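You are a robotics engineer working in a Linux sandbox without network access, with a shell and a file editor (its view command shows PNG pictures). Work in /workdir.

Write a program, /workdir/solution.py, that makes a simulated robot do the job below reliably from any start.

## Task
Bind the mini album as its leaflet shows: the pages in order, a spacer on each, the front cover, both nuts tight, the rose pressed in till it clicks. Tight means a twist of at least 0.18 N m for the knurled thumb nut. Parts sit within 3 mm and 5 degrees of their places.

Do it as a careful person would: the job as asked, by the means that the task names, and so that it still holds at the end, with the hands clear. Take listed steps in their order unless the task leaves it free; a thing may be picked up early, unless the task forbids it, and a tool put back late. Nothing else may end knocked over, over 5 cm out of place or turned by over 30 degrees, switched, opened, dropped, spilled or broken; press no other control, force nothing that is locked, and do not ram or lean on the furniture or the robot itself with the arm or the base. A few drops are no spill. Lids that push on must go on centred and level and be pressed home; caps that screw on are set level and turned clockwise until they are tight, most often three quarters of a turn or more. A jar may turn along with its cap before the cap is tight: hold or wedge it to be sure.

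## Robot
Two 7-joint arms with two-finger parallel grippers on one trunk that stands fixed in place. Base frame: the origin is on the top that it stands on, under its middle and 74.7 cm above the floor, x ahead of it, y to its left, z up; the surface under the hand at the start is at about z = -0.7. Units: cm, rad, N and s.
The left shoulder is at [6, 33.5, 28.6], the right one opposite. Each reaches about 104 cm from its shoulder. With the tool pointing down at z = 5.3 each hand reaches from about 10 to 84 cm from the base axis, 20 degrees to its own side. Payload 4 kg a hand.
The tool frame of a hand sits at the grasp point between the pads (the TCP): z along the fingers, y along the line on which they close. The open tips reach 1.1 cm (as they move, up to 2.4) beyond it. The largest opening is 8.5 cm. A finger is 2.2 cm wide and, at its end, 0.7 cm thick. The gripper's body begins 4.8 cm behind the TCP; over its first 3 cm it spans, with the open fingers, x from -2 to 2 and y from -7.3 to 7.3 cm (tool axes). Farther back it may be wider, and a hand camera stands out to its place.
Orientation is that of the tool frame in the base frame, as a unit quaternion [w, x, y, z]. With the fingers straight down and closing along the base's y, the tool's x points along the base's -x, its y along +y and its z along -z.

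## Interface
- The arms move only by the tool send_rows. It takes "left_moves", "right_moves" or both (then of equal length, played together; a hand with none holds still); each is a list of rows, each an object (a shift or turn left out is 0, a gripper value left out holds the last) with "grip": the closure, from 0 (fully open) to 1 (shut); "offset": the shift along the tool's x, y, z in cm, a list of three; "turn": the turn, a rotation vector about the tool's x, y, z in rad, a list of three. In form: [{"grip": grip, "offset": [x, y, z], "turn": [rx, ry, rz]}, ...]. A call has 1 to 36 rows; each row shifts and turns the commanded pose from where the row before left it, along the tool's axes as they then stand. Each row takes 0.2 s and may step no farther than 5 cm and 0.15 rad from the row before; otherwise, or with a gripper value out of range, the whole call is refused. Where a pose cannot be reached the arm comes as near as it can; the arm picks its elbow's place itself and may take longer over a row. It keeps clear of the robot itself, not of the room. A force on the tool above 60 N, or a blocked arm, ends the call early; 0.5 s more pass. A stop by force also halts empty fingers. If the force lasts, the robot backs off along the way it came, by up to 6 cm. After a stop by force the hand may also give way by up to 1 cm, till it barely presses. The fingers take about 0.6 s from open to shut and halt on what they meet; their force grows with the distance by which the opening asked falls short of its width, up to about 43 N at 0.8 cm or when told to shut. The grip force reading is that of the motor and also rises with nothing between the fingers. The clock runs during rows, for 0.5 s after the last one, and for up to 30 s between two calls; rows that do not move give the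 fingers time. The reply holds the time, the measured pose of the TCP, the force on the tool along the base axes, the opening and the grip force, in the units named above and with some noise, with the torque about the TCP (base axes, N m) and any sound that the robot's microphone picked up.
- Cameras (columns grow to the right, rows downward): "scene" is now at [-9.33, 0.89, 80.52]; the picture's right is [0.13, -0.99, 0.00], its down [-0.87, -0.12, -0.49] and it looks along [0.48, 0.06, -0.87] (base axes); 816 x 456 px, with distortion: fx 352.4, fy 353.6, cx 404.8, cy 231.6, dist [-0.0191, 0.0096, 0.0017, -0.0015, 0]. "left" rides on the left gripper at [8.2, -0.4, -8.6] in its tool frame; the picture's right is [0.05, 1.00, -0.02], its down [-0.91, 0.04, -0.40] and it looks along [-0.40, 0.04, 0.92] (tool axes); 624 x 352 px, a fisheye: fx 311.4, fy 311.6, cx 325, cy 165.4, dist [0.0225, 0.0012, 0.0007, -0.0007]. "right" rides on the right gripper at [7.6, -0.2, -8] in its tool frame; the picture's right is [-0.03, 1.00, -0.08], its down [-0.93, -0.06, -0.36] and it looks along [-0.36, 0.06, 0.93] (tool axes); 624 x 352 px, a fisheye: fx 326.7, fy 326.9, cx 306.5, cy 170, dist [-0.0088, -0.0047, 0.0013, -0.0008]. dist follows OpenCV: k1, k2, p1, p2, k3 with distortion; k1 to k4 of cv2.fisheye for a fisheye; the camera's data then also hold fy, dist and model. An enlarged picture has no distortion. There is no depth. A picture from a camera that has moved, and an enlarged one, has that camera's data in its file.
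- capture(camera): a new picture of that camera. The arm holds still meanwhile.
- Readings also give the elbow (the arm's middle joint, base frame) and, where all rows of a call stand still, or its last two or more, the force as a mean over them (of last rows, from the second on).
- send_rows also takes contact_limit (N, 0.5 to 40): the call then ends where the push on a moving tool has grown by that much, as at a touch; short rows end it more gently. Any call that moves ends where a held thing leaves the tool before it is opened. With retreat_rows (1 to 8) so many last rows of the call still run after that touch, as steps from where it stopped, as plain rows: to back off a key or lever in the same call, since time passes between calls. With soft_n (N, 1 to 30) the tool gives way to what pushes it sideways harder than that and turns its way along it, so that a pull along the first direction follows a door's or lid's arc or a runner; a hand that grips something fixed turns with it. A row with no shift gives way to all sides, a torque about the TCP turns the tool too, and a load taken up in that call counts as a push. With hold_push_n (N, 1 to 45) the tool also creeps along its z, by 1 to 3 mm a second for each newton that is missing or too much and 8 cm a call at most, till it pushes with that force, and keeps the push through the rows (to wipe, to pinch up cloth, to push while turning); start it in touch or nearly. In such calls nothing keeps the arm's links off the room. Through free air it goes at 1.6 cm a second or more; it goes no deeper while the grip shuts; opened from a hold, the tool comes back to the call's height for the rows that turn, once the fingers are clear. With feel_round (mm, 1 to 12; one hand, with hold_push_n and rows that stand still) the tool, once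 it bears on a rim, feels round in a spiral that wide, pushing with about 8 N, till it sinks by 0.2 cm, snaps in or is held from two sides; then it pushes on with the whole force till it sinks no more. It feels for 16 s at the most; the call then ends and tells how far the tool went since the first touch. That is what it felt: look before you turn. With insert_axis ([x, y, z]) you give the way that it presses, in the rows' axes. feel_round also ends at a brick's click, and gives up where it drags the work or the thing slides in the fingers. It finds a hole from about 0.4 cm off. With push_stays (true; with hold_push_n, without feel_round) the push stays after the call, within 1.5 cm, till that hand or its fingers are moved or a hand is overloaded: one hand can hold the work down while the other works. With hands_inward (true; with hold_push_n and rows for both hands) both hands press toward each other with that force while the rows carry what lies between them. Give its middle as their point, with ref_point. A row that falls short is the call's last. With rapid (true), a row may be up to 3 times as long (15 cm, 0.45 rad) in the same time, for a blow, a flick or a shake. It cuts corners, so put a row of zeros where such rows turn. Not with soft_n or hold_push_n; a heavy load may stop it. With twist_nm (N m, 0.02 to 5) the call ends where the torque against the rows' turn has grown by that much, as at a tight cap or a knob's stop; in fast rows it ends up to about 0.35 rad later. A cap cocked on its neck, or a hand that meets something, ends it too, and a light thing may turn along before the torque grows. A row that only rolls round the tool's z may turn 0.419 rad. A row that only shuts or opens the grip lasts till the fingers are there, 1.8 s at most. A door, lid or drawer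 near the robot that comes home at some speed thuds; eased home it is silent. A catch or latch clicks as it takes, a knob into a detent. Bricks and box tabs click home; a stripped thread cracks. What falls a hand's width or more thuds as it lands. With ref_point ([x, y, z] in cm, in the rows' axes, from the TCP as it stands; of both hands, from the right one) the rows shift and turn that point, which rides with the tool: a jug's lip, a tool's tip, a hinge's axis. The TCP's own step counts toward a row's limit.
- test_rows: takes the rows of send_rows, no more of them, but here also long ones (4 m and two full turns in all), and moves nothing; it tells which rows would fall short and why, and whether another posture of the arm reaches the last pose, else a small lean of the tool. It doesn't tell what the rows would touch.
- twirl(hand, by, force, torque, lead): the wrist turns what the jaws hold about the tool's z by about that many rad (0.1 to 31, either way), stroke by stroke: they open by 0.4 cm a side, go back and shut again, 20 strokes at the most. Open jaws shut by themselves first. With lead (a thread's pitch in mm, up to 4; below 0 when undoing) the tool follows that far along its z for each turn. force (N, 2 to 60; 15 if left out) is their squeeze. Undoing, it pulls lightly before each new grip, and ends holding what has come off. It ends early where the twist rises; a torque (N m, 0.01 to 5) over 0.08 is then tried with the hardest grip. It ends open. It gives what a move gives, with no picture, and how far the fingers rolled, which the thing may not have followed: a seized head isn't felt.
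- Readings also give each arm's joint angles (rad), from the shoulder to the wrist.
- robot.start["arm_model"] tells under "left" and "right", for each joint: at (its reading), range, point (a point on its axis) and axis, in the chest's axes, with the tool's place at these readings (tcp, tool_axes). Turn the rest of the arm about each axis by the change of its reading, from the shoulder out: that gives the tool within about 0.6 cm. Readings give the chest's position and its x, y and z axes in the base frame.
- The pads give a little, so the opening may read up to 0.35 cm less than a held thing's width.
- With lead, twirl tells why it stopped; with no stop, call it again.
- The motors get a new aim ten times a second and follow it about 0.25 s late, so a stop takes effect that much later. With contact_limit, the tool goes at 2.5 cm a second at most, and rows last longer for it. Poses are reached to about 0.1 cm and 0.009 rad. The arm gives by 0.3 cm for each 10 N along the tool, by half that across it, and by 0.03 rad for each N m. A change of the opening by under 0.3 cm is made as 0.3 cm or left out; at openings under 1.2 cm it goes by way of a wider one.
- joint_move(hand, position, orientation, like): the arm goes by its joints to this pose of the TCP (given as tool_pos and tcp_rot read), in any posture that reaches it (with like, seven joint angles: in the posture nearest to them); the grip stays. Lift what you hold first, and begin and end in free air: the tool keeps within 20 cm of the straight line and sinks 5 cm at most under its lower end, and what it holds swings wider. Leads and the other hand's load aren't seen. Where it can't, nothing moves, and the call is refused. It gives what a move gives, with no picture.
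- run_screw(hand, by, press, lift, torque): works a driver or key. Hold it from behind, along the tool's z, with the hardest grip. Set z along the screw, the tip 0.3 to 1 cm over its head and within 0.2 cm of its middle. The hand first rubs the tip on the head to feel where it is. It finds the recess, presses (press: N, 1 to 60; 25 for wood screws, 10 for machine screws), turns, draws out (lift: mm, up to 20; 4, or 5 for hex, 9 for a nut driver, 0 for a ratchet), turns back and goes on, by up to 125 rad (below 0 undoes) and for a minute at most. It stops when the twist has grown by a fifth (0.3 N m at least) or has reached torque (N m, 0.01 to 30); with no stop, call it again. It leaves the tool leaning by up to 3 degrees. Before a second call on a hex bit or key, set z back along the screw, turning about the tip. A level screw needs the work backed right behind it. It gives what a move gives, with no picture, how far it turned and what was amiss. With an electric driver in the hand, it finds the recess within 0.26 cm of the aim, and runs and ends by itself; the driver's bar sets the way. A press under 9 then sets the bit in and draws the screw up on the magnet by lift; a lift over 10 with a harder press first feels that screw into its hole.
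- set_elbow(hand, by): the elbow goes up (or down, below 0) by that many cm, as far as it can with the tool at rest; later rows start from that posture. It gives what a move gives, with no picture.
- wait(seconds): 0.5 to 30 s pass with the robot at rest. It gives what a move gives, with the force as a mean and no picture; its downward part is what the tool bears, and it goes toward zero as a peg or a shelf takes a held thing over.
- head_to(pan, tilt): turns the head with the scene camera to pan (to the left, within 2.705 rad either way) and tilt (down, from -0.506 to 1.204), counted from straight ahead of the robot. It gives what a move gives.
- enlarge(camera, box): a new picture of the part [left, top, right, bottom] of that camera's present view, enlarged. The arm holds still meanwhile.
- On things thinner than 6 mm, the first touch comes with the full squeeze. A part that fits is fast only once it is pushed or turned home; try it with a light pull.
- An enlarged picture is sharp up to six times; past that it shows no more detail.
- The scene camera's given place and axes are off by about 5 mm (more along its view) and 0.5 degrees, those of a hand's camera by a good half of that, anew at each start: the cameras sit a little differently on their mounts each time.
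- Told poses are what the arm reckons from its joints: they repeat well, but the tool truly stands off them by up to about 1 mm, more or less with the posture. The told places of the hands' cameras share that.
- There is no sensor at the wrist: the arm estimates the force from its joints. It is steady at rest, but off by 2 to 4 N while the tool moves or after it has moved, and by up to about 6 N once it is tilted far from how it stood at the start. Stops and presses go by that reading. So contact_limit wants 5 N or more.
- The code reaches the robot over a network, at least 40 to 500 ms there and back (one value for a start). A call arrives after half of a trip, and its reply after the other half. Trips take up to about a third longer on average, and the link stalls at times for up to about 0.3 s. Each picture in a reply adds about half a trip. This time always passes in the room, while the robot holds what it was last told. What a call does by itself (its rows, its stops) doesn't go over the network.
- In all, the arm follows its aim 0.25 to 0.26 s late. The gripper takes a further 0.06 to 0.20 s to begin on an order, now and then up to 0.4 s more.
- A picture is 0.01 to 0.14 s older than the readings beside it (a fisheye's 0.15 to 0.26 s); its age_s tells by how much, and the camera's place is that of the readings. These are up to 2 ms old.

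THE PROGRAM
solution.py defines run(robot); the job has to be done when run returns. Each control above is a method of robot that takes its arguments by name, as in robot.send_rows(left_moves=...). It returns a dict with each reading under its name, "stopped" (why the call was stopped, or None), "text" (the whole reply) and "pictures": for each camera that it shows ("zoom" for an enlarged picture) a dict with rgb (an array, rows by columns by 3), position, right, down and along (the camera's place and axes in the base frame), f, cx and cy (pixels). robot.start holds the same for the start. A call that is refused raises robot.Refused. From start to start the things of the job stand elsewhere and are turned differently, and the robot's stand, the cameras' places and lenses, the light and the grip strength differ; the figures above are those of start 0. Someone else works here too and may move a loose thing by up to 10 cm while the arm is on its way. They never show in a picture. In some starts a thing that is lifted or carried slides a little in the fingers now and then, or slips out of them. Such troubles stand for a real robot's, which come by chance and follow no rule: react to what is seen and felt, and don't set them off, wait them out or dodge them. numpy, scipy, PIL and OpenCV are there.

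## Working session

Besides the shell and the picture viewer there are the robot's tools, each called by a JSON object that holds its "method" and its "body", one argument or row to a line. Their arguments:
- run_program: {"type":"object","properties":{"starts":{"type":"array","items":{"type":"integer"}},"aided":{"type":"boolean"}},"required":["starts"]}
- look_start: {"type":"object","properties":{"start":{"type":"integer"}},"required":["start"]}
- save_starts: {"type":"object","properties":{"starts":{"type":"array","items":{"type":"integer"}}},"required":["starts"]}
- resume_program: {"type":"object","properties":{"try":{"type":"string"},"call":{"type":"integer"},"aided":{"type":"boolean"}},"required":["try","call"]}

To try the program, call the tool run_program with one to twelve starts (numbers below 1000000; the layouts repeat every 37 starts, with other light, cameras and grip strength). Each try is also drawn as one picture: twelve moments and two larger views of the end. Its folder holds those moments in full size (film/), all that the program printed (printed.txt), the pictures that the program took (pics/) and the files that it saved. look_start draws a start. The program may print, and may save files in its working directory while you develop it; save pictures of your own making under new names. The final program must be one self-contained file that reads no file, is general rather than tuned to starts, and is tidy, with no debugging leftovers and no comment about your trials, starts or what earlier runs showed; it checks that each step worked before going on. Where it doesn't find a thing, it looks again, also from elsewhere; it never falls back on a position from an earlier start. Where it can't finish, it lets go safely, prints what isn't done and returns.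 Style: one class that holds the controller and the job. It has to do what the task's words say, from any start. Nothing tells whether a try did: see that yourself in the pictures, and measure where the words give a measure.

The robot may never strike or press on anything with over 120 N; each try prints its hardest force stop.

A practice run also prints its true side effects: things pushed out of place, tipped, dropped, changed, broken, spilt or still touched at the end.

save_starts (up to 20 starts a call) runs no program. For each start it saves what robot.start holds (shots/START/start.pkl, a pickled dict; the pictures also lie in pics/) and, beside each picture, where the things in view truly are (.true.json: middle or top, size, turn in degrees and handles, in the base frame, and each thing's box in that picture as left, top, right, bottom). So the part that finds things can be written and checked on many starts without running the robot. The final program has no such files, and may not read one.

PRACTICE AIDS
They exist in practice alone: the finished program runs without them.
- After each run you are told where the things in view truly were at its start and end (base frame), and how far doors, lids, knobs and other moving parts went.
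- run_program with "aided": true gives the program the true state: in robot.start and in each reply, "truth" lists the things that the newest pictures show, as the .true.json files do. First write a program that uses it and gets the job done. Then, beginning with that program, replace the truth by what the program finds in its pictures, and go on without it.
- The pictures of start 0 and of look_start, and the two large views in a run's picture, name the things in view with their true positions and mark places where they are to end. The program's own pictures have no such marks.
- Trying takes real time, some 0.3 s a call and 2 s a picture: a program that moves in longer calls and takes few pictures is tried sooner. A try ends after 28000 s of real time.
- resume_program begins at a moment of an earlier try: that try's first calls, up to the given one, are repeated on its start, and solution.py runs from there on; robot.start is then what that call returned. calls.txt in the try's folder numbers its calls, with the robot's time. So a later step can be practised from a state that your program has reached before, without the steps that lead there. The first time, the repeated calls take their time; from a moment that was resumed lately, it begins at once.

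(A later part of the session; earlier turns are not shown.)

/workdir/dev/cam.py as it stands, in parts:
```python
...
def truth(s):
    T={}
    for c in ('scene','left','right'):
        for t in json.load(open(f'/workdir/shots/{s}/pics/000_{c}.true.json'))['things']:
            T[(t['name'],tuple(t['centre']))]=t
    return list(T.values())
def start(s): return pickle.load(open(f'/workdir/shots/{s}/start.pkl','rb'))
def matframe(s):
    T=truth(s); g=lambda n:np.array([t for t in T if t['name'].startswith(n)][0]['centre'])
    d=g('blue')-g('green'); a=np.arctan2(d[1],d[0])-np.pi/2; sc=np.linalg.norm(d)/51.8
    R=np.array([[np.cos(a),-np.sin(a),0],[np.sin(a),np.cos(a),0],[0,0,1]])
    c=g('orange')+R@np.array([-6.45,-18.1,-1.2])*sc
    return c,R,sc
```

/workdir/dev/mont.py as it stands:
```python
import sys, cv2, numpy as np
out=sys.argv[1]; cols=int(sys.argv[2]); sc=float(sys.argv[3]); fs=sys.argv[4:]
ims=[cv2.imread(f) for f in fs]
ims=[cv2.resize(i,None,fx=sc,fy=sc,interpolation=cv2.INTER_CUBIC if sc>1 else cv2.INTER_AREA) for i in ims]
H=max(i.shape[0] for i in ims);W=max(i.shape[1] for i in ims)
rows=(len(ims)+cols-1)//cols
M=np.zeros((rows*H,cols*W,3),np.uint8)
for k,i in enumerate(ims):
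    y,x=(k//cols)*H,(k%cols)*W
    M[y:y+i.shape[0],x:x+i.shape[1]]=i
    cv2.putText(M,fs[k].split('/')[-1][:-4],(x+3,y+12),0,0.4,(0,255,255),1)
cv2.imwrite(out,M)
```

```bash
cd /workdir; head -24 runs/005_start0/printed.txt | cut -c1-600; P=runs/005_start0/pics; ls $P | grep png | tr '\n' ' '; python3 dev/mont.py dev/a.png 3 1 $P/*_zoom.png $P/0[1-9]*_right.png
```

```text
left p=[43.18 15.86 30.09] d=52.2 swivel(left+)=16 E=[19.1 34.6 68.5] q=[-0.073, 0.328, -0.689, 1.564, 0.213, 1.325, 2.499] t=0.0
['left hand out of reach, approached as far as the arm can: row 1']
left p=[43.18 15.86 30.1 ] d=52.2 swivel(left+)=9 E=[17.42 31.9  69.11] q=[0.145, 0.281, -0.375, 1.571, 0.105, 1.311, 2.606] t=1.6
right p=[ 49.98 -21.36  28.57] d=55.0 swivel(left+)=-36 E=[ 26.81 -42.22  64.01] q=[-0.377, 0.583, -1.08, 1.445, 0.513, 1.417, 2.431] t=1.6
['right hand out of reach, approached as far as the arm can: row 1']
right p=[ 49.98 -21.38  28.58] d=55.0 swivel(left+)=-9 E=[ 21.72 -32.69  67.61] q=[0.056, 0.387, -0.293, 1.463, 0.113, 1.307, 2.784] t=4.1
right p=[ 37.94 -24.98  25.05] d=42.7 swivel(left+)=-4 E=[ 11.2  -33.71  70.3 ] q=[-0.017, 0.129, -0.291, 1.923, 0.044, 1.093, 2.69] t=5.8
left p=[33.94  9.98 19.95] d=42.6 swivel(left+)=10 E=[17.59 29.91 68.92] q=[0.311, 0.297, -0.468, 1.923, 0.157, 0.96, 2.445] t=7.5 ["left joints allow a turn about the tool's z of: [1.745, -6.283]"]
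left p=[33.19 42.05 12.07] d=32.0 swivel(left+)=21 E=[13.8  47.52 67.29] q=[-1.03, 0.414, -0.89, 2.262, 0.513, 0.674, 3.068] t=10.2 ["left joints allow a turn about the tool's z of: [1.047, -6.283]"]
left p=[44.93 39.98  7.97] d=40.9 swivel(left+)=30 E=[25.7  51.5  60.81] q=[-0.728, 0.709, -0.819, 1.974, 0.742, 0.789, 2.773] t=11.8 ["left joints allow a turn about the tool's z of: [0.698, -6.283]"]
left p=[29.95 26.03 11.99] d=28.8 swivel(left+)=21 E=[18.38 41.2  67.9 ] q=[-0.525, 0.374, -1.007, 2.367, 0.552, 0.642, 2.393] t=13.7 ["left joints allow a turn about the tool's z of: [1.745, -6.283]"]
left p=[30.03 25.92  5.97] d=26.5 swivel(left+)=21 E=[25.7  38.71 65.29] q=[-0.248, 0.518, -0.695, 2.443, 0.864, 0.428, 2.101] t=14.9 ["left joints allow a turn about the tool's z of: [1.396, -6.283]"]
left p=[30.01 26.01 14.11] d=29.8 swivel(left+)=20 E=[15.7 41.4 68.7] q=[-0.644, 0.323, -1.103, 2.33, 0.442, 0.705, 2.515] t=16.2 ["left joints allow a turn about the tool's z of: [1.745, -6.109]"]
left p=[33.9   7.   13.84] d=41.6 swivel(left+)=28 E=[28.21 31.01 64.29] q=[0.126, 0.571, -0.89, 1.95, 0.564, 0.895, 1.991] t=18.0 ["left joints allow a turn about the tool's z of: [1.745, -6.283]"]
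left p=[24.95 -8.93 13.9 ] d=48.8 swivel(left+)=30 E=[27.71 17.6  61.18] q=[0.644, 0.695, -0.813, 1.691, 0.586, 1.019, 1.637] t=19.9 ["left joints allow a turn about the tool's z of: [1.92, -5.934]"]
left p=[34.12  9.98 20.09] d=42.6 swivel(left+)=25 E=[23.2  35.01 66.9 ] q=[-0.066, 0.436, -1.012, 1.911, 0.428, 1.026, 2.173] t=21.9 ["left joints allow a turn about the tool's z of: [1.745, -5.76]"]
{'stopped': None, 'text': 'left hand would fall short: row 1 (row 1: joint 4 at its end (1 is at the shoulder); short by 7.5 cm and 0.0 rad; another posture of the arm reaches the last pose)', 'left hand would fall short': 'row 1 (row 1: joint 4 at its end (1 is at the shoulder); short by 7.5 cm and 0.0 rad; another posture of the arm reaches the last pose)', 'truth': [{'name': 'red album page', 'centre': [33.1, 42.1, 1.3], 'size': [12.6, 9.8, 1.0], 'yaw': -99.0, 'tilt': 0, 'foot_top_z': [0.8, 1.8]}, {'name': 'spine spacer', 'centre': [36.1, -20.2, 0.5], 'size': [2.0, 9.8, 0.8], 'yaw': 79.0, '
4.32 times; it has an f, cx and cy of its own {'position': array([26.79, 12.28, 18.56]), 'right': array([0.1096, 0.9936, 0.0281]), 'down': array([ 0.908 , -0.1116,  0.4037]), 'along': array([ 0.4042, -0.0187, -0.9145]), 'f': 1344.3, 'cx': 197.4, 'cy': 381.5, 'age_s': 0.209, 'rgb': (624, 624, 3)} ['stopped', 'text', '4.32 times; it has an f, cx and cy of its own', 'truth', 'pictures']
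4.26 times; it has an f, cx and cy of its own {'position': array([26.79, 12.28, 18.56]), 'right': array([0.1096, 0.9936, 0.0281]), 'down': array([ 0.908 , -0.1116,  0.4038]), 'along': array([ 0.4043, -0.0187, -0.9145]), 'f': 1326.4, 'cx': 197.2, 'cy': 112.1, 'age_s': 0.2, 'rgb': (624, 624, 3)} ['stopped', 'text', '4.26 times; it has an f, cx and cy of its own', 'truth', 'pictures']
1.84 times; it has an f, cx and cy of its own {'position': array([26.79, 12.28, 18.56]), 'right': array([0.1096, 0.9936, 0.0281]), 'down': array([ 0.9081, -0.1115,  0.4037]), 'along': array([ 0.4042, -0.0187, -0.9145]), 'f': 572.4, 'cx': 251.4, 'cy': 324.2, 'age_s': 0.202, 'rgb': (624, 624, 3)} ['stopped', 'text', '1.84 times; it has an f, cx and cy of its own', 'truth', 'pictures']
right p=[ 29.91 -28.    15.05] d=29.9 swivel(left+)=-3 E=[ 10.91 -33.82  70.41] q=[-0.056, 0.122, -0.281, 2.344, 0.054, 0.681, 2.717] t=37.4 ["right joints allow a turn about the tool's z of: [5.934, -0.349]"]
right p=[ 23.03 -28.07  12.01] d=30.3 swivel(left+)=-7 E=[ 19.   -35.09  68.5 ] q=[-0.119, 0.323, -0.284, 2.332, -0.026, 0.831, 2.838] t=38.8 ["right joints allow a turn about the tool's z of: [6.283, -2.094]"]
right p=[ 20.19 -30.49   5.94] d=27.7 swivel(left+)=-12 E=[ 27.59 -39.3   64.2 ] q=[-0.258, 0.567, -0.347, 2.412, 0.134, 0.625, 2.779] t=39.9 ["right joints allow a turn about the tool's z of: [6.283, -2.094]"]
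right p=[ 17.03 -31.02   6.05] d=27.8 swivel(left+)=-16 E=[ 29.8  -41.99  62.1 ] q=[-0.337, 0.654, -0.419, 2.407, 0.197, 0.703, 2.719] t=41.8 ["right joints allow a turn about the tool's z of: [6.283, -2.094]"]
000_left.png 000_right.png 000_scene.png 019_left.png 020_zoom.png 021_zoom.png 022_zoom.png 027_left.png 028_zoom.png 035_right.png 036_zoom.png 
```

View /workdir/dev/a.png

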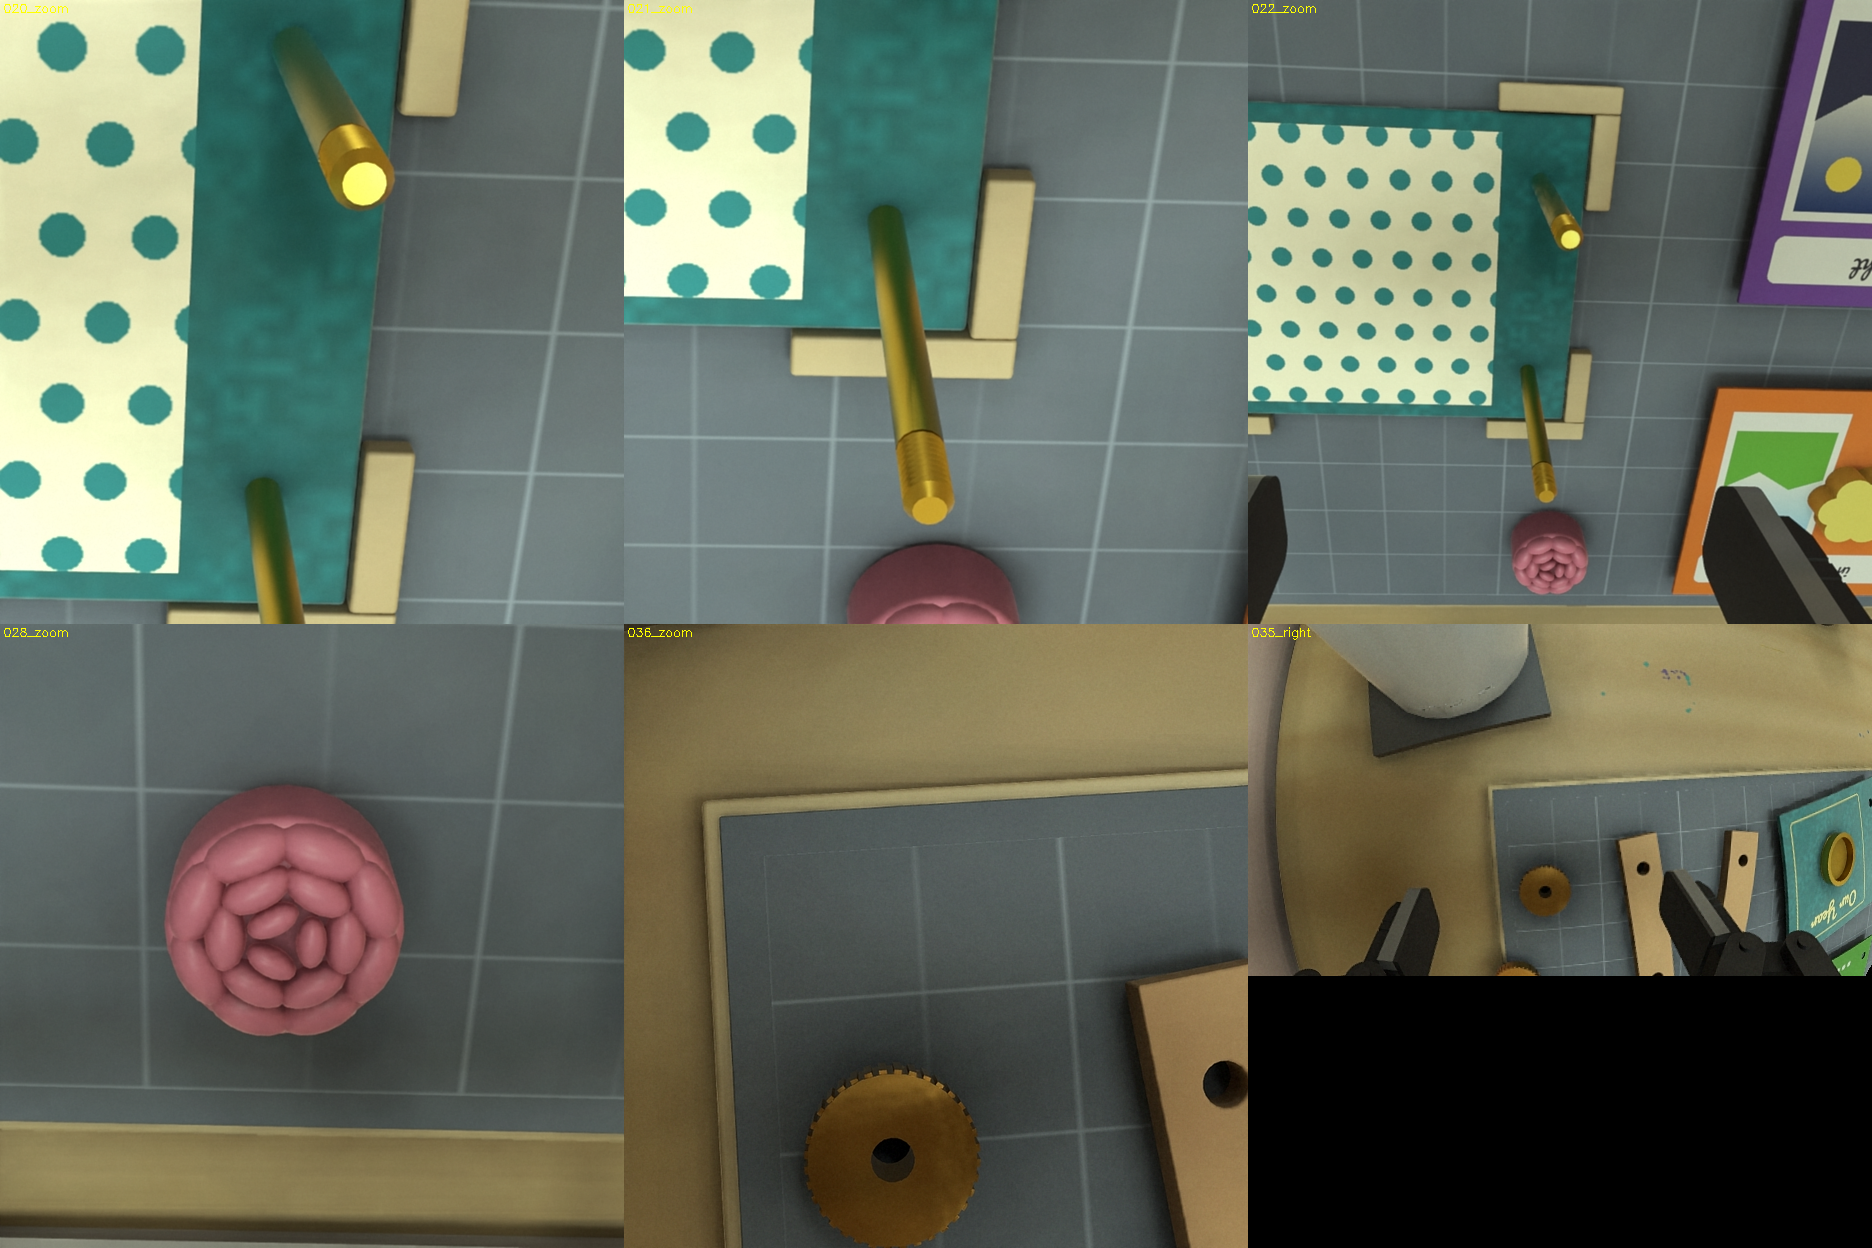

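```bash
cd /workdir; cat > dev/t4.py <<'E'
import sys; sys.path.insert(0,'dev')
from cam import *
SP=[];NU=[];LF=[]
for s in range(37):
    c,R,sc=matframe(s); T=truth(s); yaw=np.degrees(np.arctan2(R[1,0],R[0,0]))
    o=f"{s} "
    for t in T:
        n=t['name']; p=np.array(t['centre'])
        m=R.T@(p-c)
        if n.startswith('spine'): SP.append([*m[:2],(t['yaw']+90-yaw+90)%180-90])
        if n.startswith('knur'): NU.append(m)
        if 'leaflet' in n: LF.append([m[0]-t['size'][1]/2,m[0],m[1],t['yaw']+90-yaw,t['size'][0]/sc,t['foot_top_z'][1]-c[2]])
        if 'page' in n or 'front' in n:
            l=R.T@(p-[6,33,0]); r=R.T@(p-[6,-33,0]); dl=np.hypot(*l[:2]);dr=np.hypot(*r[:2])
            if min(dl,dr)<26.5: o+=f" {n[:3]}: L({l[0]:.0f},{l[1]:.0f}) {dl:.0f} R({r[0]:.0f},{r[1]:.0f}) {dr:.0f};"
    if len(o)>4: print(o)
np.set_printoptions(precision=1,suppress=True)
for A in(SP,NU,LF): print(np.min(A,0),np.max(A,0))
print(np.sort(np.array(SP)[:,2]).round().astype(int)[[0,1,2,3,4,-5,-4,-3,-2,-1]], np.sort(np.array(SP)[:,0])[-8:])
E
python3 dev/t4.py
```

```text
0  pur: L(25,-3) 26 R(15,63) 64;
1  alb: L(29,-65) 71 R(16,-0) 16;
3  red: L(15,-8) 17 R(25,57) 62; alb: L(13,-60) 62 R(24,5) 24;
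4  red: L(13,-3) 14 R(22,62) 66; pur: L(14,-20) 24 R(22,45) 50; alb: L(14,-59) 60 R(22,7) 23;
5  red: L(20,12) 23 R(15,78) 79; pur: L(20,-5) 20 R(15,61) 63;
7  red: L(15,14) 21 R(29,78) 84; pur: L(15,-3) 15 R(29,62) 68;
8  red: L(17,11) 20 R(22,77) 80; pur: L(17,-5) 17 R(22,61) 65;
9  red: L(17,15) 22 R(27,80) 85; pur: L(17,-1) 17 R(27,64) 70;
10  red: L(16,14) 21 R(27,79) 83; pur: L(16,-2) 16 R(27,63) 68;
11  red: L(13,-2) 14 R(28,62) 68; pur: L(13,-19) 23 R(28,46) 53;
12  red: L(16,14) 21 R(23,80) 83; pur: L(16,-2) 16 R(23,64) 68;
13  red: L(19,12) 22 R(19,78) 80; pur: L(18,-4) 19 R(19,62) 65;
14  red: L(17,-9) 19 R(30,56) 63;
15  red: L(18,15) 23 R(18,81) 83; pur: L(18,-1) 18 R(18,65) 68;
16  red: L(18,11) 21 R(20,77) 80; pur: L(18,-5) 19 R(20,60) 64;
17  pur: L(25,-1) 25 R(19,64) 67;
18  red: L(17,15) 22 R(19,81) 83; pur: L(17,-1) 17 R(19,65) 67;
21  red: L(14,12) 19 R(24,78) 81; pur: L(14,-4) 14 R(24,62) 66;
22  pur: L(23,-3) 23 R(19,63) 66;
23  red: L(20,-3) 20 R(27,62) 68;
24  red: L(20,9) 22 R(23,75) 79; pur: L(20,-7) 21 R(23,59) 64;
25  red: L(16,-5) 16 R(27,60) 66; pur: L(16,-20) 26 R(28,44) 52;
26  pur: L(25,-2) 25 R(23,64) 68;
27  red: L(16,-8) 18 R(22,58) 62; alb: L(17,-59) 62 R(23,6) 24;
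28  red: L(13,13) 19 R(22,79) 82; pur: L(13,-3) 14 R(22,62) 66;
29  red: L(16,-5) 17 R(22,61) 65; alb: L(15,-60) 62 R(21,5) 21;
33  red: L(23,12) 25 R(23,78) 81; pur: L(23,-5) 23 R(23,61) 65;
34  pur: L(24,-4) 24 R(15,61) 63;
35  red: L(18,-7) 19 R(28,58) 64;
36  red: L(21,14) 25 R(17,79) 81; pur: L(21,-3) 21 R(17,63) 65;
[ -9.1 -43.7 -26.2] [  9.  -27.2  24.8]
[-13.6 -43.8   0.5] [ -0.8 -37.9   0.6]
[ 15.2  25.1 -22.5  -2.5  36.9  23.7] [17.6 26.8 27.3  2.8 44.5 27.6]
[-26 -25 -24 -20 -19  22  23  24  24  25] [8.4 8.4 8.5 8.7 8.9 8.9 8.9 9. ]
```

```bash
cd /workdir; mkdir -p src; cat > src/a_geom.py <<'E'
"""Binds the mini album: pages and spacers on the posts, front cover, two nuts, the rose.

Units are cm, rad, N and s. Poses are 4x4 matrices in the robot's base frame.
"""
from types import SimpleNamespace

import cv2
import numpy as np
from scipy.optimize import least_squares
from scipy.spatial.transform import Rotation

HANDS = ("left", "right")


# ---------------------------------------------------------------- poses

def frame(position=(0, 0, 0), turn=(0, 0, 0)):
    """The pose with this position and this rotation vector."""
    pose = np.eye(4)
    pose[:3, :3] = cv2.Rodrigues(np.array(turn, float))[0]
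    pose[:3, 3] = position
    return pose


def yawed(angle):
    return frame(turn=(0, 0, angle))


def raised(pose, height):
    return frame((0, 0, height)) @ pose


def inverse(pose):
    return np.linalg.inv(pose)


def apply(pose, points):
    return np.asarray(points, float) @ pose[:3, :3].T + pose[:3, 3]


def turn_of(pose):
    return Rotation.from_matrix(pose[:3, :3]).as_rotvec()


def yaw_of(pose):
    return np.arctan2(pose[1, 0] - pose[0, 1], pose[0, 0] + pose[1, 1])


def tilt_of(pose):
    return np.arccos(np.clip(pose[2, 2], -1, 1))


def length(vectors):
    return np.linalg.norm(vectors, axis=-1)


def apart(a, b):
    return length(a[:3, 3] - b[:3, 3])


def wrapped(angle):
    return (angle + np.pi) % (2 * np.pi) - np.pi


def hand_pose(tips, side, lean=0.0):
    """The tool pointing down with its fingertips at a point, its camera towards the azimuth
    'side', and leaning away from that side about the line on which the fingers close."""
    return (frame(tips, (0, 0, side)) @ frame(turn=(0, -lean, 0)) @ frame(turn=(np.pi, 0, 0))
            @ frame((0, 0, -FINGERTIP)))


E
cat > src/b_arm.py <<'E'
# ---------------------------------------------------------------- the arms

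FINGERTIP = 2.38        # how far the nearly shut fingertips reach beyond the TCP
FINGER_HALF_WIDTH = 1.1
FULL_OPENING = 8.5
WRIST = 30.95           # from the wrist joint to the TCP
HAND_BALLS = np.array([[0, 0, -23, 4.8], [0, 0, -15, 5.0], [5, 0, -16, 4.5], [0, 0, -9, 4.3],
                       [8, 0, -9, 3.3], [0, 3.5, -4.5, 2.8], [0, -3.5, -4.5, 2.8]])
BALL_RADII = np.concatenate([[6.0, 6.0, 6.5, 5.5, 5.0, 5.5], HAND_BALLS[:, 3]])
TRUNK_BALLS = np.array([[-2, 0, z, 7.0] for z in range(5, 90, 10)])


def arm_chain(model, chest):
    """The arm's joints as screws in the base frame."""
    axes = np.array(model["axis"]) @ chest[:3, :3].T
    axes /= length(axes)[:, None]
    cross = np.array([np.cross(np.eye(3), axis) for axis in axes])
    tool = frame(model["tcp"])
    tool[:3, :3] = np.array(model["tool_axes"]).T
    return SimpleNamespace(at=np.array(model["at"]), range=np.array(model["range"]), cross=cross,
                           points=apply(chest, model["point"]), tool=chest @ tool,
                           sense=np.sign(axes[0, 2]))


def forward(chain, joints):
    """For rows of joint angles: the tool's poses and the middles of the balls that cover the arm."""
    angles = np.atleast_2d(joints) - chain.at
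    moved = np.tile(np.eye(4), (len(angles), 1, 1))
    points = []
    for point, cross, angle in zip(chain.points, chain.cross, angles.T[:, :, None, None]):
        points.append(moved[:, :3, :3] @ point + moved[:, :3, 3])
        step = np.tile(np.eye(4), (len(angles), 1, 1))
        step[:, :3, :3] += np.sin(angle) * cross + (1 - np.cos(angle)) * (cross @ cross)
        step[:, :3, 3] = point - step[:, :3, :3] @ point
        moved = moved @ step
    tools = moved @ chain.tool
    shoulder, elbow, wrist = points[1], points[3], points[5]
    links = ([shoulder + share * (elbow - shoulder) for share in (0.5, 0.75, 1)]
             + [elbow + share * (wrist - elbow) for share in (0.35, 0.7, 1)])
    hand = HAND_BALLS[:, :3] @ tools[:, :3, :3].transpose(0, 2, 1) + tools[:, None, :3, 3]
    return tools, np.concatenate([np.stack(links, 1), hand], 1)


def joint_room(chain, joints):
    return np.minimum(joints - chain.range[:, 0], chain.range[:, 1] - joints)


def first_guesses(chain, pose):
    """Two rough elbow-up postures for a pose, with the last joint wound either way."""
    shoulder, elbow, wrist = chain.points[[1, 3, 5]]
    upper, fore = length(elbow - shoulder), length(wrist - elbow)
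    reach = pose[:3, 3] - WRIST * pose[:3, 2] - shoulder
    span = np.clip(length(reach), 25, upper + fore - 1)
    azimuth = np.arctan2(reach[1], reach[0])
    bend = np.arccos((span ** 2 - upper ** 2 - fore ** 2) / (2 * upper * fore))
    stoop = (np.arctan2(length(reach[:2]), reach[2])
             - np.arctan2(fore * np.sin(bend), upper + fore * np.cos(bend)))
    pitch = np.arctan2(pose[:2, 2] @ [np.cos(azimuth), np.sin(azimuth)], pose[2, 2]) % (2 * np.pi)
    roll = chain.sense * wrapped(np.arctan2(pose[1, 0], pose[0, 0]) - azimuth)
    guesses = []
    for wound in (roll, roll - np.copysign(2 * np.pi, roll)):
        last = np.clip(wound, -2.7, 2.7)
        spill = np.clip(wound - last, -0.8, 0.8)
        guesses.append([chain.sense * azimuth - spill, stoop, -spill, bend, spill / 2,
                        pitch - stoop - bend, last])
    return guesses


def solve_postures(chain, poses, seeds, clearance, rounds=30):
    """Joint angles for each pose that keep off the joints' ends and the surroundings.

    Gives the angles and how strained each posture is: infinite where it can't be taken."""
    poses, seeds = np.array(poses), np.array(seeds, float)
    wanted_room = np.array([0.4, 0.3, 0.4, 0.05, 0.4, 0.15, 0.4])
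    nudges = np.vstack([np.zeros(7), 1e-4 * np.eye(7)])

    def misfit(joints, targets):
        tools, balls = forward(chain, joints)
        turn = 0.5 * np.cross(tools[:, :3, :3], targets[:, :3, :3], axis=1).sum(2)
        gaps = clearance(balls)
        return np.hstack([10 * (tools[:, :3, 3] - targets[:, :3, 3]), 300 * turn,
                          8 * np.maximum(0, wanted_room - joint_room(chain, joints)),
                          0.6 * np.maximum(0, 4 - gaps), 0.5 * joints[:, [2, 4]]]), tools, gaps

    joints = seeds.copy()
    for _ in range(rounds):
        errors = misfit((joints[:, None] + nudges).reshape(-1, 7), np.repeat(poses, 8, 0))[0]
        errors = errors.reshape(len(joints), 8, -1)
        slopes = (errors[:, 1:] - errors[:, :1]) / 1e-4
        step = np.linalg.solve(slopes @ slopes.transpose(0, 2, 1) + 4 * np.eye(7),
                               slopes @ errors[:, 0, :, None])[..., 0]
        joints -= step / np.maximum(1, np.abs(step).max(1, keepdims=True) / 0.3)
    errors, tools, gaps = misfit(joints, poses)
    sound = ((np.abs(tools - poses)[:, :3, 3].max(1) < 0.15)
             & (np.abs(tools - poses)[:, :3, :3].max((1, 2)) < 0.02)
             & (joint_room(chain, joints).min(1) > 0.03) & (gaps.min(1) > 0.5))
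    return joints, np.where(sound, (errors[:, 6:] ** 2).sum(1), np.inf)


E
cat > dev/k1.py <<'E'
import sys,time; sys.path.insert(0,'dev')
from cam import *
exec(open('src/a_geom.py').read()+open('src/b_arm.py').read())
d=start(0)
chest=frame(d['chest position']); chest[:3,:3]=np.array(d['chest axes']).T
np.set_printoptions(precision=2,suppress=True,linewidth=150)
for h,q,p in [('left',[0.644, 0.695, -0.813, 1.691, 0.586, 1.019, 1.637],[24.95,-8.93,13.9]),('right',[-0.337, 0.654, -0.419, 2.407, 0.197, 0.703, 2.719],[17.03,-31.02,6.05])]:
    ch=arm_chain(d['arm_model'][h],chest)
    T,B=forward(ch,q); print(T[0],p,B[0,2])
    for side in (0,1.57,3.14,-1.57):
      for lean in (0,0.4):
        P=hand_pose([33,5,3],side,lean); g=first_guesses(ch,P)
        t=time.time(); J,c=solve_postures(ch,[P,P],g,lambda b:np.full(b.shape[:2],10.))
        print(side,lean,np.array(g[0]),J[0],c,round(time.time()-t,3))
E
python3 dev/k1.py
```

```text
[[-0.99  0.16  0.01 24.94]
 [ 0.16  0.99  0.01 -8.9 ]
 [-0.    0.01 -1.   13.92]
 [ 0.    0.    0.    1.  ]] [24.95, -8.93, 13.9] [27.71 17.65 61.2 ]
0 0 [ 0.81  0.59 -0.    2.02  0.    0.53 -0.81] [ 0.8   0.59 -0.    2.04  0.    0.52 -0.8 ] [ 0. inf] 0.012
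0 0.4 [ 1.11  0.58 -0.    2.28  0.    0.1  -1.11] [ 1.54  0.63  0.6   2.31  0.1   0.09 -1.17] [0.09  inf] 0.008
1.57 0 [ 0.81  0.59 -0.    2.02  0.    0.53 -2.38] [ 0.8   0.59 -0.    2.04  0.    0.52 -2.37] [0.   1.16] 0.008
1.57 0.4 [ 0.99  0.79 -0.    1.68  0.    1.02 -2.56] [ 1.07  0.78  0.12  1.7   0.16  1.   -2.64] [0.01 1.14] 0.008
3.14 0 [ 0.81  0.59 -0.    2.02  0.    0.53  2.33] [ 0.8   0.59 -0.    2.04  0.    0.52  2.34] [0.   1.28] 0.008
3.14 0.4 [ 0.62  0.78 -0.    1.69  0.    1.    2.52] [ 0.53  0.79 -0.13  1.7  -0.17  0.99  2.62] [0.01 1.26] 0.008
-1.57 0 [ 0.81  0.59 -0.    2.02  0.    0.53  0.76] [ 0.8   0.59 -0.    2.04  0.    0.52  0.77] [ 0. inf] 0.008
-1.57 0.4 [ 0.52  0.57 -0.    2.3   0.    0.06  1.05] [ 0.08  0.66 -0.58  2.29 -0.06  0.06  1.11] [0.08  inf] 0.008
[[ -0.83   0.16  -0.54  17.07]
 [  0.13   0.99   0.08 -31.  ]
 [  0.54  -0.    -0.84   6.06]
 [  0.     0.     0.     1.  ]] [17.03, -31.02, 6.05] [ 29.8  -41.93  62.14]
0 0 [ 0.96  0.7  -0.    1.75  0.    0.69 -0.96] [ 0.95  0.7  -0.    1.77  0.    0.67 -0.95] [ 0. inf] 0.01
0 0.4 [ 1.22  0.67 -0.    1.98  0.    0.34 -1.22] [ 1.54  0.7   0.46  2.01  0.23  0.34 -1.41] [0.07  inf] 0.009
1.57 0 [ 0.96  0.7  -0.    1.75  0.    0.69  0.61] [ 0.95  0.7  -0.    1.77  0.    0.67  0.62] [ 0. inf] 0.008
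1.57 0.4 [ 0.75  0.63 -0.    2.1   0.    0.13  0.82] [ 0.42  0.69 -0.45  2.11 -0.08  0.12  0.91] [0.05  inf] 0.008
3.14 0 [ 0.96  0.7  -0.    1.75  0.    0.69  2.18] [ 0.95  0.7  -0.    1.77  0.    0.67  2.19] [0.   9.42] 0.008
3.14 0.4 [ 0.76  0.89 -0.    1.43  0.    1.12  2.38] [ 0.67  0.89 -0.15  1.45 -0.18  1.1   2.46] [0.01  inf] 0.008
-1.57 0 [ 0.96  0.7  -0.    1.75  0.    0.69 -2.53] [ 0.95  0.7  -0.    1.77  0.    0.67 -2.52] [0.   1.31] 0.008
-1.57 0.4 [ 1.09  0.93 -0.    1.32  0.    1.24 -2.66] [ 1.17  0.93  0.16  1.35  0.07  1.22 -2.65] [0.01 3.04] 0.008
```

```bash
cd /workdir; cat > dev/x1.py <<'E'
import pickle
np.set_printoptions(precision=3,suppress=True,linewidth=170)
def extra(r):
    return [l for l in r['text'].split('\n') if not l.startswith(('left_','right_','chest','head','time_s')) and 'joints allow' not in l]
class X:
    def __init__(s,robot):
        s.robot=robot; s.now=dict(robot.start); d=robot.start
        chest=frame(d['chest position']); chest[:3,:3]=np.array(d['chest axes']).T
        s.chain={h:arm_chain(d['arm_model'][h],chest) for h in HANDS}
        s.aim={h:s.tool(h) for h in HANDS}; s.store=[]
        s.T=d['truth']
        g=lambda n:np.array([t for t in s.T if t['name'].startswith(n)][0]['centre'])
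        dd=g('blue')-g('green'); a=np.arctan2(dd[1],dd[0])-np.pi/2; s.sc=np.linalg.norm(dd)/51.8
        s.mat=frame(g('orange'),(0,0,a))@frame(np.array([-6.45,-18.1,-1.2])*s.sc)
    def tool(s,h):
        T=frame(s.now[h+'_tool_pos']); T[:3,:3]=Rotation.from_quat(np.roll(s.now[h+'_tcp_rot'],-1)).as_matrix(); return T
    def q(s,h): return np.array(s.now[h+'_joint angles'])
    def call(s,n,**k):
        r=getattr(s.robot,n)(**k); s.now.update(r)
        if extra(r) and n!='enlarge': print(n,extra(r))
        return r
    def clear(s,b):
        m=apply(inverse(s.mat),b); return 57.5-np.abs(m[...,1])-BALL_RADII
    def jm(s,h,T=None,q=None):
        if q is None:
            J,c=solve_postures(s.chain[h],[T]*3,first_guesses(s.chain[h],T)+[s.q(h)],s.clear)
            c=c+0.3*np.abs(J-s.q(h)).sum(1); q=J[np.argmin(c)]; assert np.isfinite(c.min())
        else: T=forward(s.chain[h],q)[0][0]
        t=s.now['time_s']; q0=s.q(h)
        s.call('joint_move',hand=h,position=T[:3,3].tolist(),orientation=np.roll(Rotation.from_matrix(T[:3,:3]).as_quat(),1).tolist(),like=list(map(float,q)))
        s.aim[h]=T
        print('jm',h,'dq',round(np.abs(q-q0).max(),2),'dt',round(s.now['time_s']-t,1),'qerr',s.q(h)-q,s.err(h))
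    def err(s,h):
        T=s.tool(h); return T[:3,3]-s.aim[h][:3,3], turn_of(T@inverse(s.aim[h]))
    def slide(s,h,T,step=3,still=0,**k):
        A=s.aim[h]; rv=turn_of(inverse(A)@T); n=int(max(1,np.ceil(apart(A,T)/step),np.ceil(length(rv)/0.12)))
        rows=[{'offset':((A@frame(turn=rv*i/n))[:3,:3].T@(T-A)[:3,3]/n).tolist(),'turn':(rv/n).tolist()} for i in range(n)]+[{}]*still
        r=s.call('send_rows',**{h+'_moves':rows},**k)
        s.aim[h]=s.tool(h) if r['stopped'] else T
        return r
    def grip(s,h,g):
        r=s.call('send_rows',**{h+'_moves':[{'grip':g}]}); print('grip',g,r[h+'_width'],r[h+'_grip_force'],r['time_s'])
    def shot(s,name,h,box=None):
        s.call('wait',seconds=0.5)
        r=s.call('enlarge',camera=h,box=box) if box else s.call('capture',camera=h)
        s.store.append((name,h,r['pictures']['zoom' if box else h],s.tool(h) if h in HANDS else None))
    def done(s): pickle.dump(s.store,open('store.pkl','wb'))
E
cat src/a_geom.py src/b_arm.py dev/x1.py > solution.py; cat >> solution.py <<'E'
def run(robot):
    x=X(robot)
    park={}
    for h in HANDS:
        park[h]=np.array([0.2,0,0,1.25,0,1.7,x.q(h)[6]]); x.jm(h,q=park[h])
    x.shot('scene','scene')
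    x.call('head_to',pan=0,tilt=0); x.shot('up','scene'); x.call('head_to',pan=0.13,tilt=1.06)
    M=x.mat; box=[150,5,490,345]
    h='left'
    for side,lean,z in [(3.14,0,10),(2.4,0,10),(1.57,0,10),(0.8,0,10),(0,0,10),(1.57,0.35,10),(1.57,-0.2,10),(1.57,0,16)]:
        P=M@hand_pose([0,2,z],side,lean)@frame((-0.5+20*np.tan(lean)*0,0,0))
        P=frame((M@frame((0,2,z),(0,0,side)))[:3,0]*(-z*np.tan(lean)))@P
        x.jm(h,P); x.shot('cal',h,box)
    P=M@hand_pose([0,0,14],1.57); x.jm(h,P)
    for d in [(0,0,-2),(0,0,-1),(0,0,-.5),(0,0,-.2),(.05,0,0),(.05,0,0),(.05,0,0),(-.05,0,0),(-.05,0,0),(-.05,0,0),(0,.05,0),(0,.05,0),(0,-.05,0),(0,-.05,0),(0,0,-.5),(0,0,-.5),(0,0,.5),(0,0,.5)]:
        P=frame(d)@P; x.slide(h,P); e=x.err(h); x.call('wait',seconds=1); print(d,*e,'later',*x.err(h),x.now['left_ft_force'])
    for g in (0.25,0.5,0.6,0.75,1): x.grip(h,g)
    x.shot('shut',h)
    x.slide(h,M@hand_pose([0,-1,1.5],1.57))
    for st in (0.1,0.2):
        r=x.slide(h,M@hand_pose([0,-1,-0.3],1.57),step=st,contact_limit=5); print(r['left_tool_pos'],r['left_ft_force'])
        r=x.call('wait',seconds=0.5); print(r['left_tool_pos'],r['left_ft_force'])
        x.slide(h,M@hand_pose([0,-1,1.5],1.57))
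    x.slide(h,M@hand_pose([0,-1,12],1.57)); x.grip(h,0)
    for t in sorted(x.T,key=lambda t:-t['centre'][1]):
        n=t['name']
        if 'leaflet' in n or 'back' in n or 'board' in n: continue
        c=np.array(t['centre']); h='left' if c[1]>5 else 'right'
        if h=='right' and x.tool('left')[2,3]<30: x.jm('left',q=park['left'])
        for side,lean in ([(1.57,0),(3.14,0.1)] if 'album' in n else [(3.14,0.45)] if c[0]<30 else [(3.14,0),(2.2,0)]):
            P=hand_pose(c+[0,0,9],side+yaw_of(M),lean); 
            try: x.jm(h,P)
            except AssertionError: print('no way',n,side); continue
            if 'album' not in n: x.slide(h,raised(P,-5))
            x.shot(n,h,box)
            if 'album' not in n: x.slide(h,P)
    x.done()
E
```

```text
(no output)
```

{"method": "run_program", "body": {
  "starts": [0],
  "aided": true
}}

```text
start 0: the program ran to its end; ended at 348 s after 182 calls; force stops 0; side effects: none; picture: runs/006_start0/film.png
truly, at the start (base frame, cm): red album page middle [33.1, 42.1, 1.3], turned -99.0 degrees; spine spacer middle [36.1, -20.2, 0.5], turned 79.0 degrees; orange album page middle [43.5, 24.5, 1.3], turned -99.0 degrees; spine spacer middle [35.8, -27.9, 0.5], turned 79.0 degrees; green album page middle [37.9, -11.1, 1.3], turned -99.0 degrees; spine spacer middle [33.7, -32.8, 0.5], turned 82.0 degrees; blue album page middle [45.9, 40.0, 1.3], turned -99.0 degrees; spine spacer middle [24.8, -20.4, 0.5], turned -108.0 degrees; purple album page middle [30.7, 26.5, 1.3], turned -99.0 degrees; spine spacer middle [23.6, -25.6, 0.5], turned 88.0 degrees; album front cover middle [25.1, -9.6, 1.4], turned -90.0 degrees; knurled thumb nut middle [25.1, -33.1, 0.6], turned -128.0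 degrees; knurled thumb nut middle [20.2, -30.5, 0.6], turned 24.0 degrees; resin rose middle [44.5, 12.7, 1.0], turned -99.0 degrees; light box leaflet middle [57.1, -18.6, 13.3], turned -99.0 degrees; album leaflet middle [63.4, 27.2, 13.3], turned -99.0 degrees
truly, at the end (base frame, cm): red album page middle [33.1, 42.1, 1.3], turned -99.0 degrees; spine spacer middle [36.1, -20.2, 0.5], turned 79.0 degrees; orange album page middle [43.5, 24.5, 1.3], turned -99.0 degrees; spine spacer middle [35.8, -27.9, 0.5], turned 79.0 degrees; green album page middle [37.9, -11.1, 1.3], turned -99.0 degrees; spine spacer middle [33.7, -32.8, 0.5], turned 82.0 degrees; blue album page middle [45.9, 40.0, 1.3], turned -99.0 degrees; spine spacer middle [24.8, -20.4, 0.5], turned -108.0 degrees; purple album page middle [30.7, 26.5, 1.3], turned -99.0 degrees; spine spacer middle [23.6, -25.6, 0.5], turned 88.0 degrees; album front cover middle [25.1, -9.6, 1.4], turned -90.0 degrees; knurled thumb nut middle [25.1, -33.1, 0.6], turned -128.0 degrees; knurled thumb nut middle [20.2, -30.5, 0.6], turned 24.0 degrees; resin rose middle [44.5, 12.7, 1.0], turned -99.0 degrees; light box leaflet middle [57.1, -18.6, 13.3], turned -99.0 degrees; album back cover middle [32.5, 8.0, 3.4], turned -99.0 degrees
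5, -0.013, -0.018]), array([-0.002,  0.   , -0.001]))
jm left dq 0.42 dt 2.3 qerr [-0.007 -0.01  -0.017 -0.004  0.016 -0.009 -0.016] (array([-0.02, -0.04,  0.02]), array([0.004, 0.002, 0.001]))
jm left dq 0.95 dt 3.3 qerr [ 0.009  0.002  0.017 -0.001 -0.015  0.005  0.014] (array([-0.03,  0.  ,  0.  ]), array([-0.001,  0.003,  0.001]))
jm left dq 4.85 dt 14.9 qerr [ 0.009  0.002  0.012 -0.004 -0.003  0.003  0.   ] (array([ 0.037, -0.   ,  0.008]), array([-0.002,  0.002,  0.002]))
jm right dq 1.89 dt 6.4 qerr [-0.039  0.001 -0.044 -0.     0.017 -0.    -0.013] (array([-0.01, -0.02,  0.01]), array([0.002, 0.001, 0.003]))
jm right dq 1.74 dt 6.3 qerr [-0.008  0.003 -0.013 -0.005  0.009  0.003 -0.015] (array([0.035, 0.017, 0.032]), array([-0.004,  0.001, -0.005]))
jm right dq 1.35 dt 5.4 qerr [-0.008  0.002 -0.006 -0.004  0.001  0.005  0.004] (array([0.  , 0.01, 0.02]), array([0.   , 0.003, 0.003]))
jm right dq 1.57 dt 6.0 qerr [-0.007 -0.001 -0.009  0.     0.002 -0.003 -0.006] (array([0.025, 0.047, 0.012]), array([ 0.004, -0.002, -0.004]))
jm right dq 0.27 dt 2.0 qerr [-0.02   0.001 -0.024 -0.     0.014 -0.001 -0.014] (array([-0.02, -0.02, -0.05]), array([-0.   ,  0.   , -0.001]))
jm right dq 0.93 dt 3.7 qerr [ 0.033 -0.001  0.04  -0.    -0.021  0.003  0.022] (array([-0.04,  0.  ,  0.02]), array([-0.001,  0.003, -0.001]))
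jm right dq 1.0 dt 3.8 qerr [-0.027  0.007 -0.036 -0.     0.016 -0.005 -0.022] (array([ 0.007,  0.012, -0.083]), array([ 0.002, -0.001, -0.004]))
jm right dq 0.22 dt 1.6 qerr [-0.021  0.005 -0.024 -0.     0.009 -0.001 -0.014] (array([0.027, 0.002, 0.037]), array([ 0.002, -0.001, -0.006]))
jm right dq 0.32 dt 1.9 qerr [-0.014  0.003 -0.012 -0.001  0.001 -0.001  0.001] (array([ 0.03,  0.01, -0.02]), array([ 0.006, -0.   ,  0.001]))
jm right dq 0.78 dt 3.3 qerr [-0.048  0.004 -0.062 -0.004  0.037  0.002 -0.039] (array([ 0.01, -0.03,  0.01]), array([-0.002,  0.001,  0.003]))
jm right dq 4.5 dt 13.8 qerr [ 0.008  0.007  0.014  0.001 -0.008  0.004  0.013] (array([ 0.027,  0.032, -0.063]), array([ 0.001, -0.001,  0.001]))
jm right dq 0.35 dt 2.0 qerr [ 0.021  0.009  0.028  0.001 -0.015  0.008  0.019] (array([-0.03,  0.  ,  0.05]), array([-0.   ,  0.   , -0.001]))
jm right dq 4.7 dt 14.5 qerr [-0.056  0.001 -0.064 -0.001  0.025 -0.004 -0.03 ] (array([ 0.01, -0.02, -0.03]), array([ 0.003, -0.002, -0.001]))
jm right dq 4.69 dt 14.4 qerr [ 0.011  0.004  0.011 -0.    -0.002  0.001  0.004] (array([-0.033, -0.048, -0.003]), array([-0.003, -0.001, -0.001]))
```

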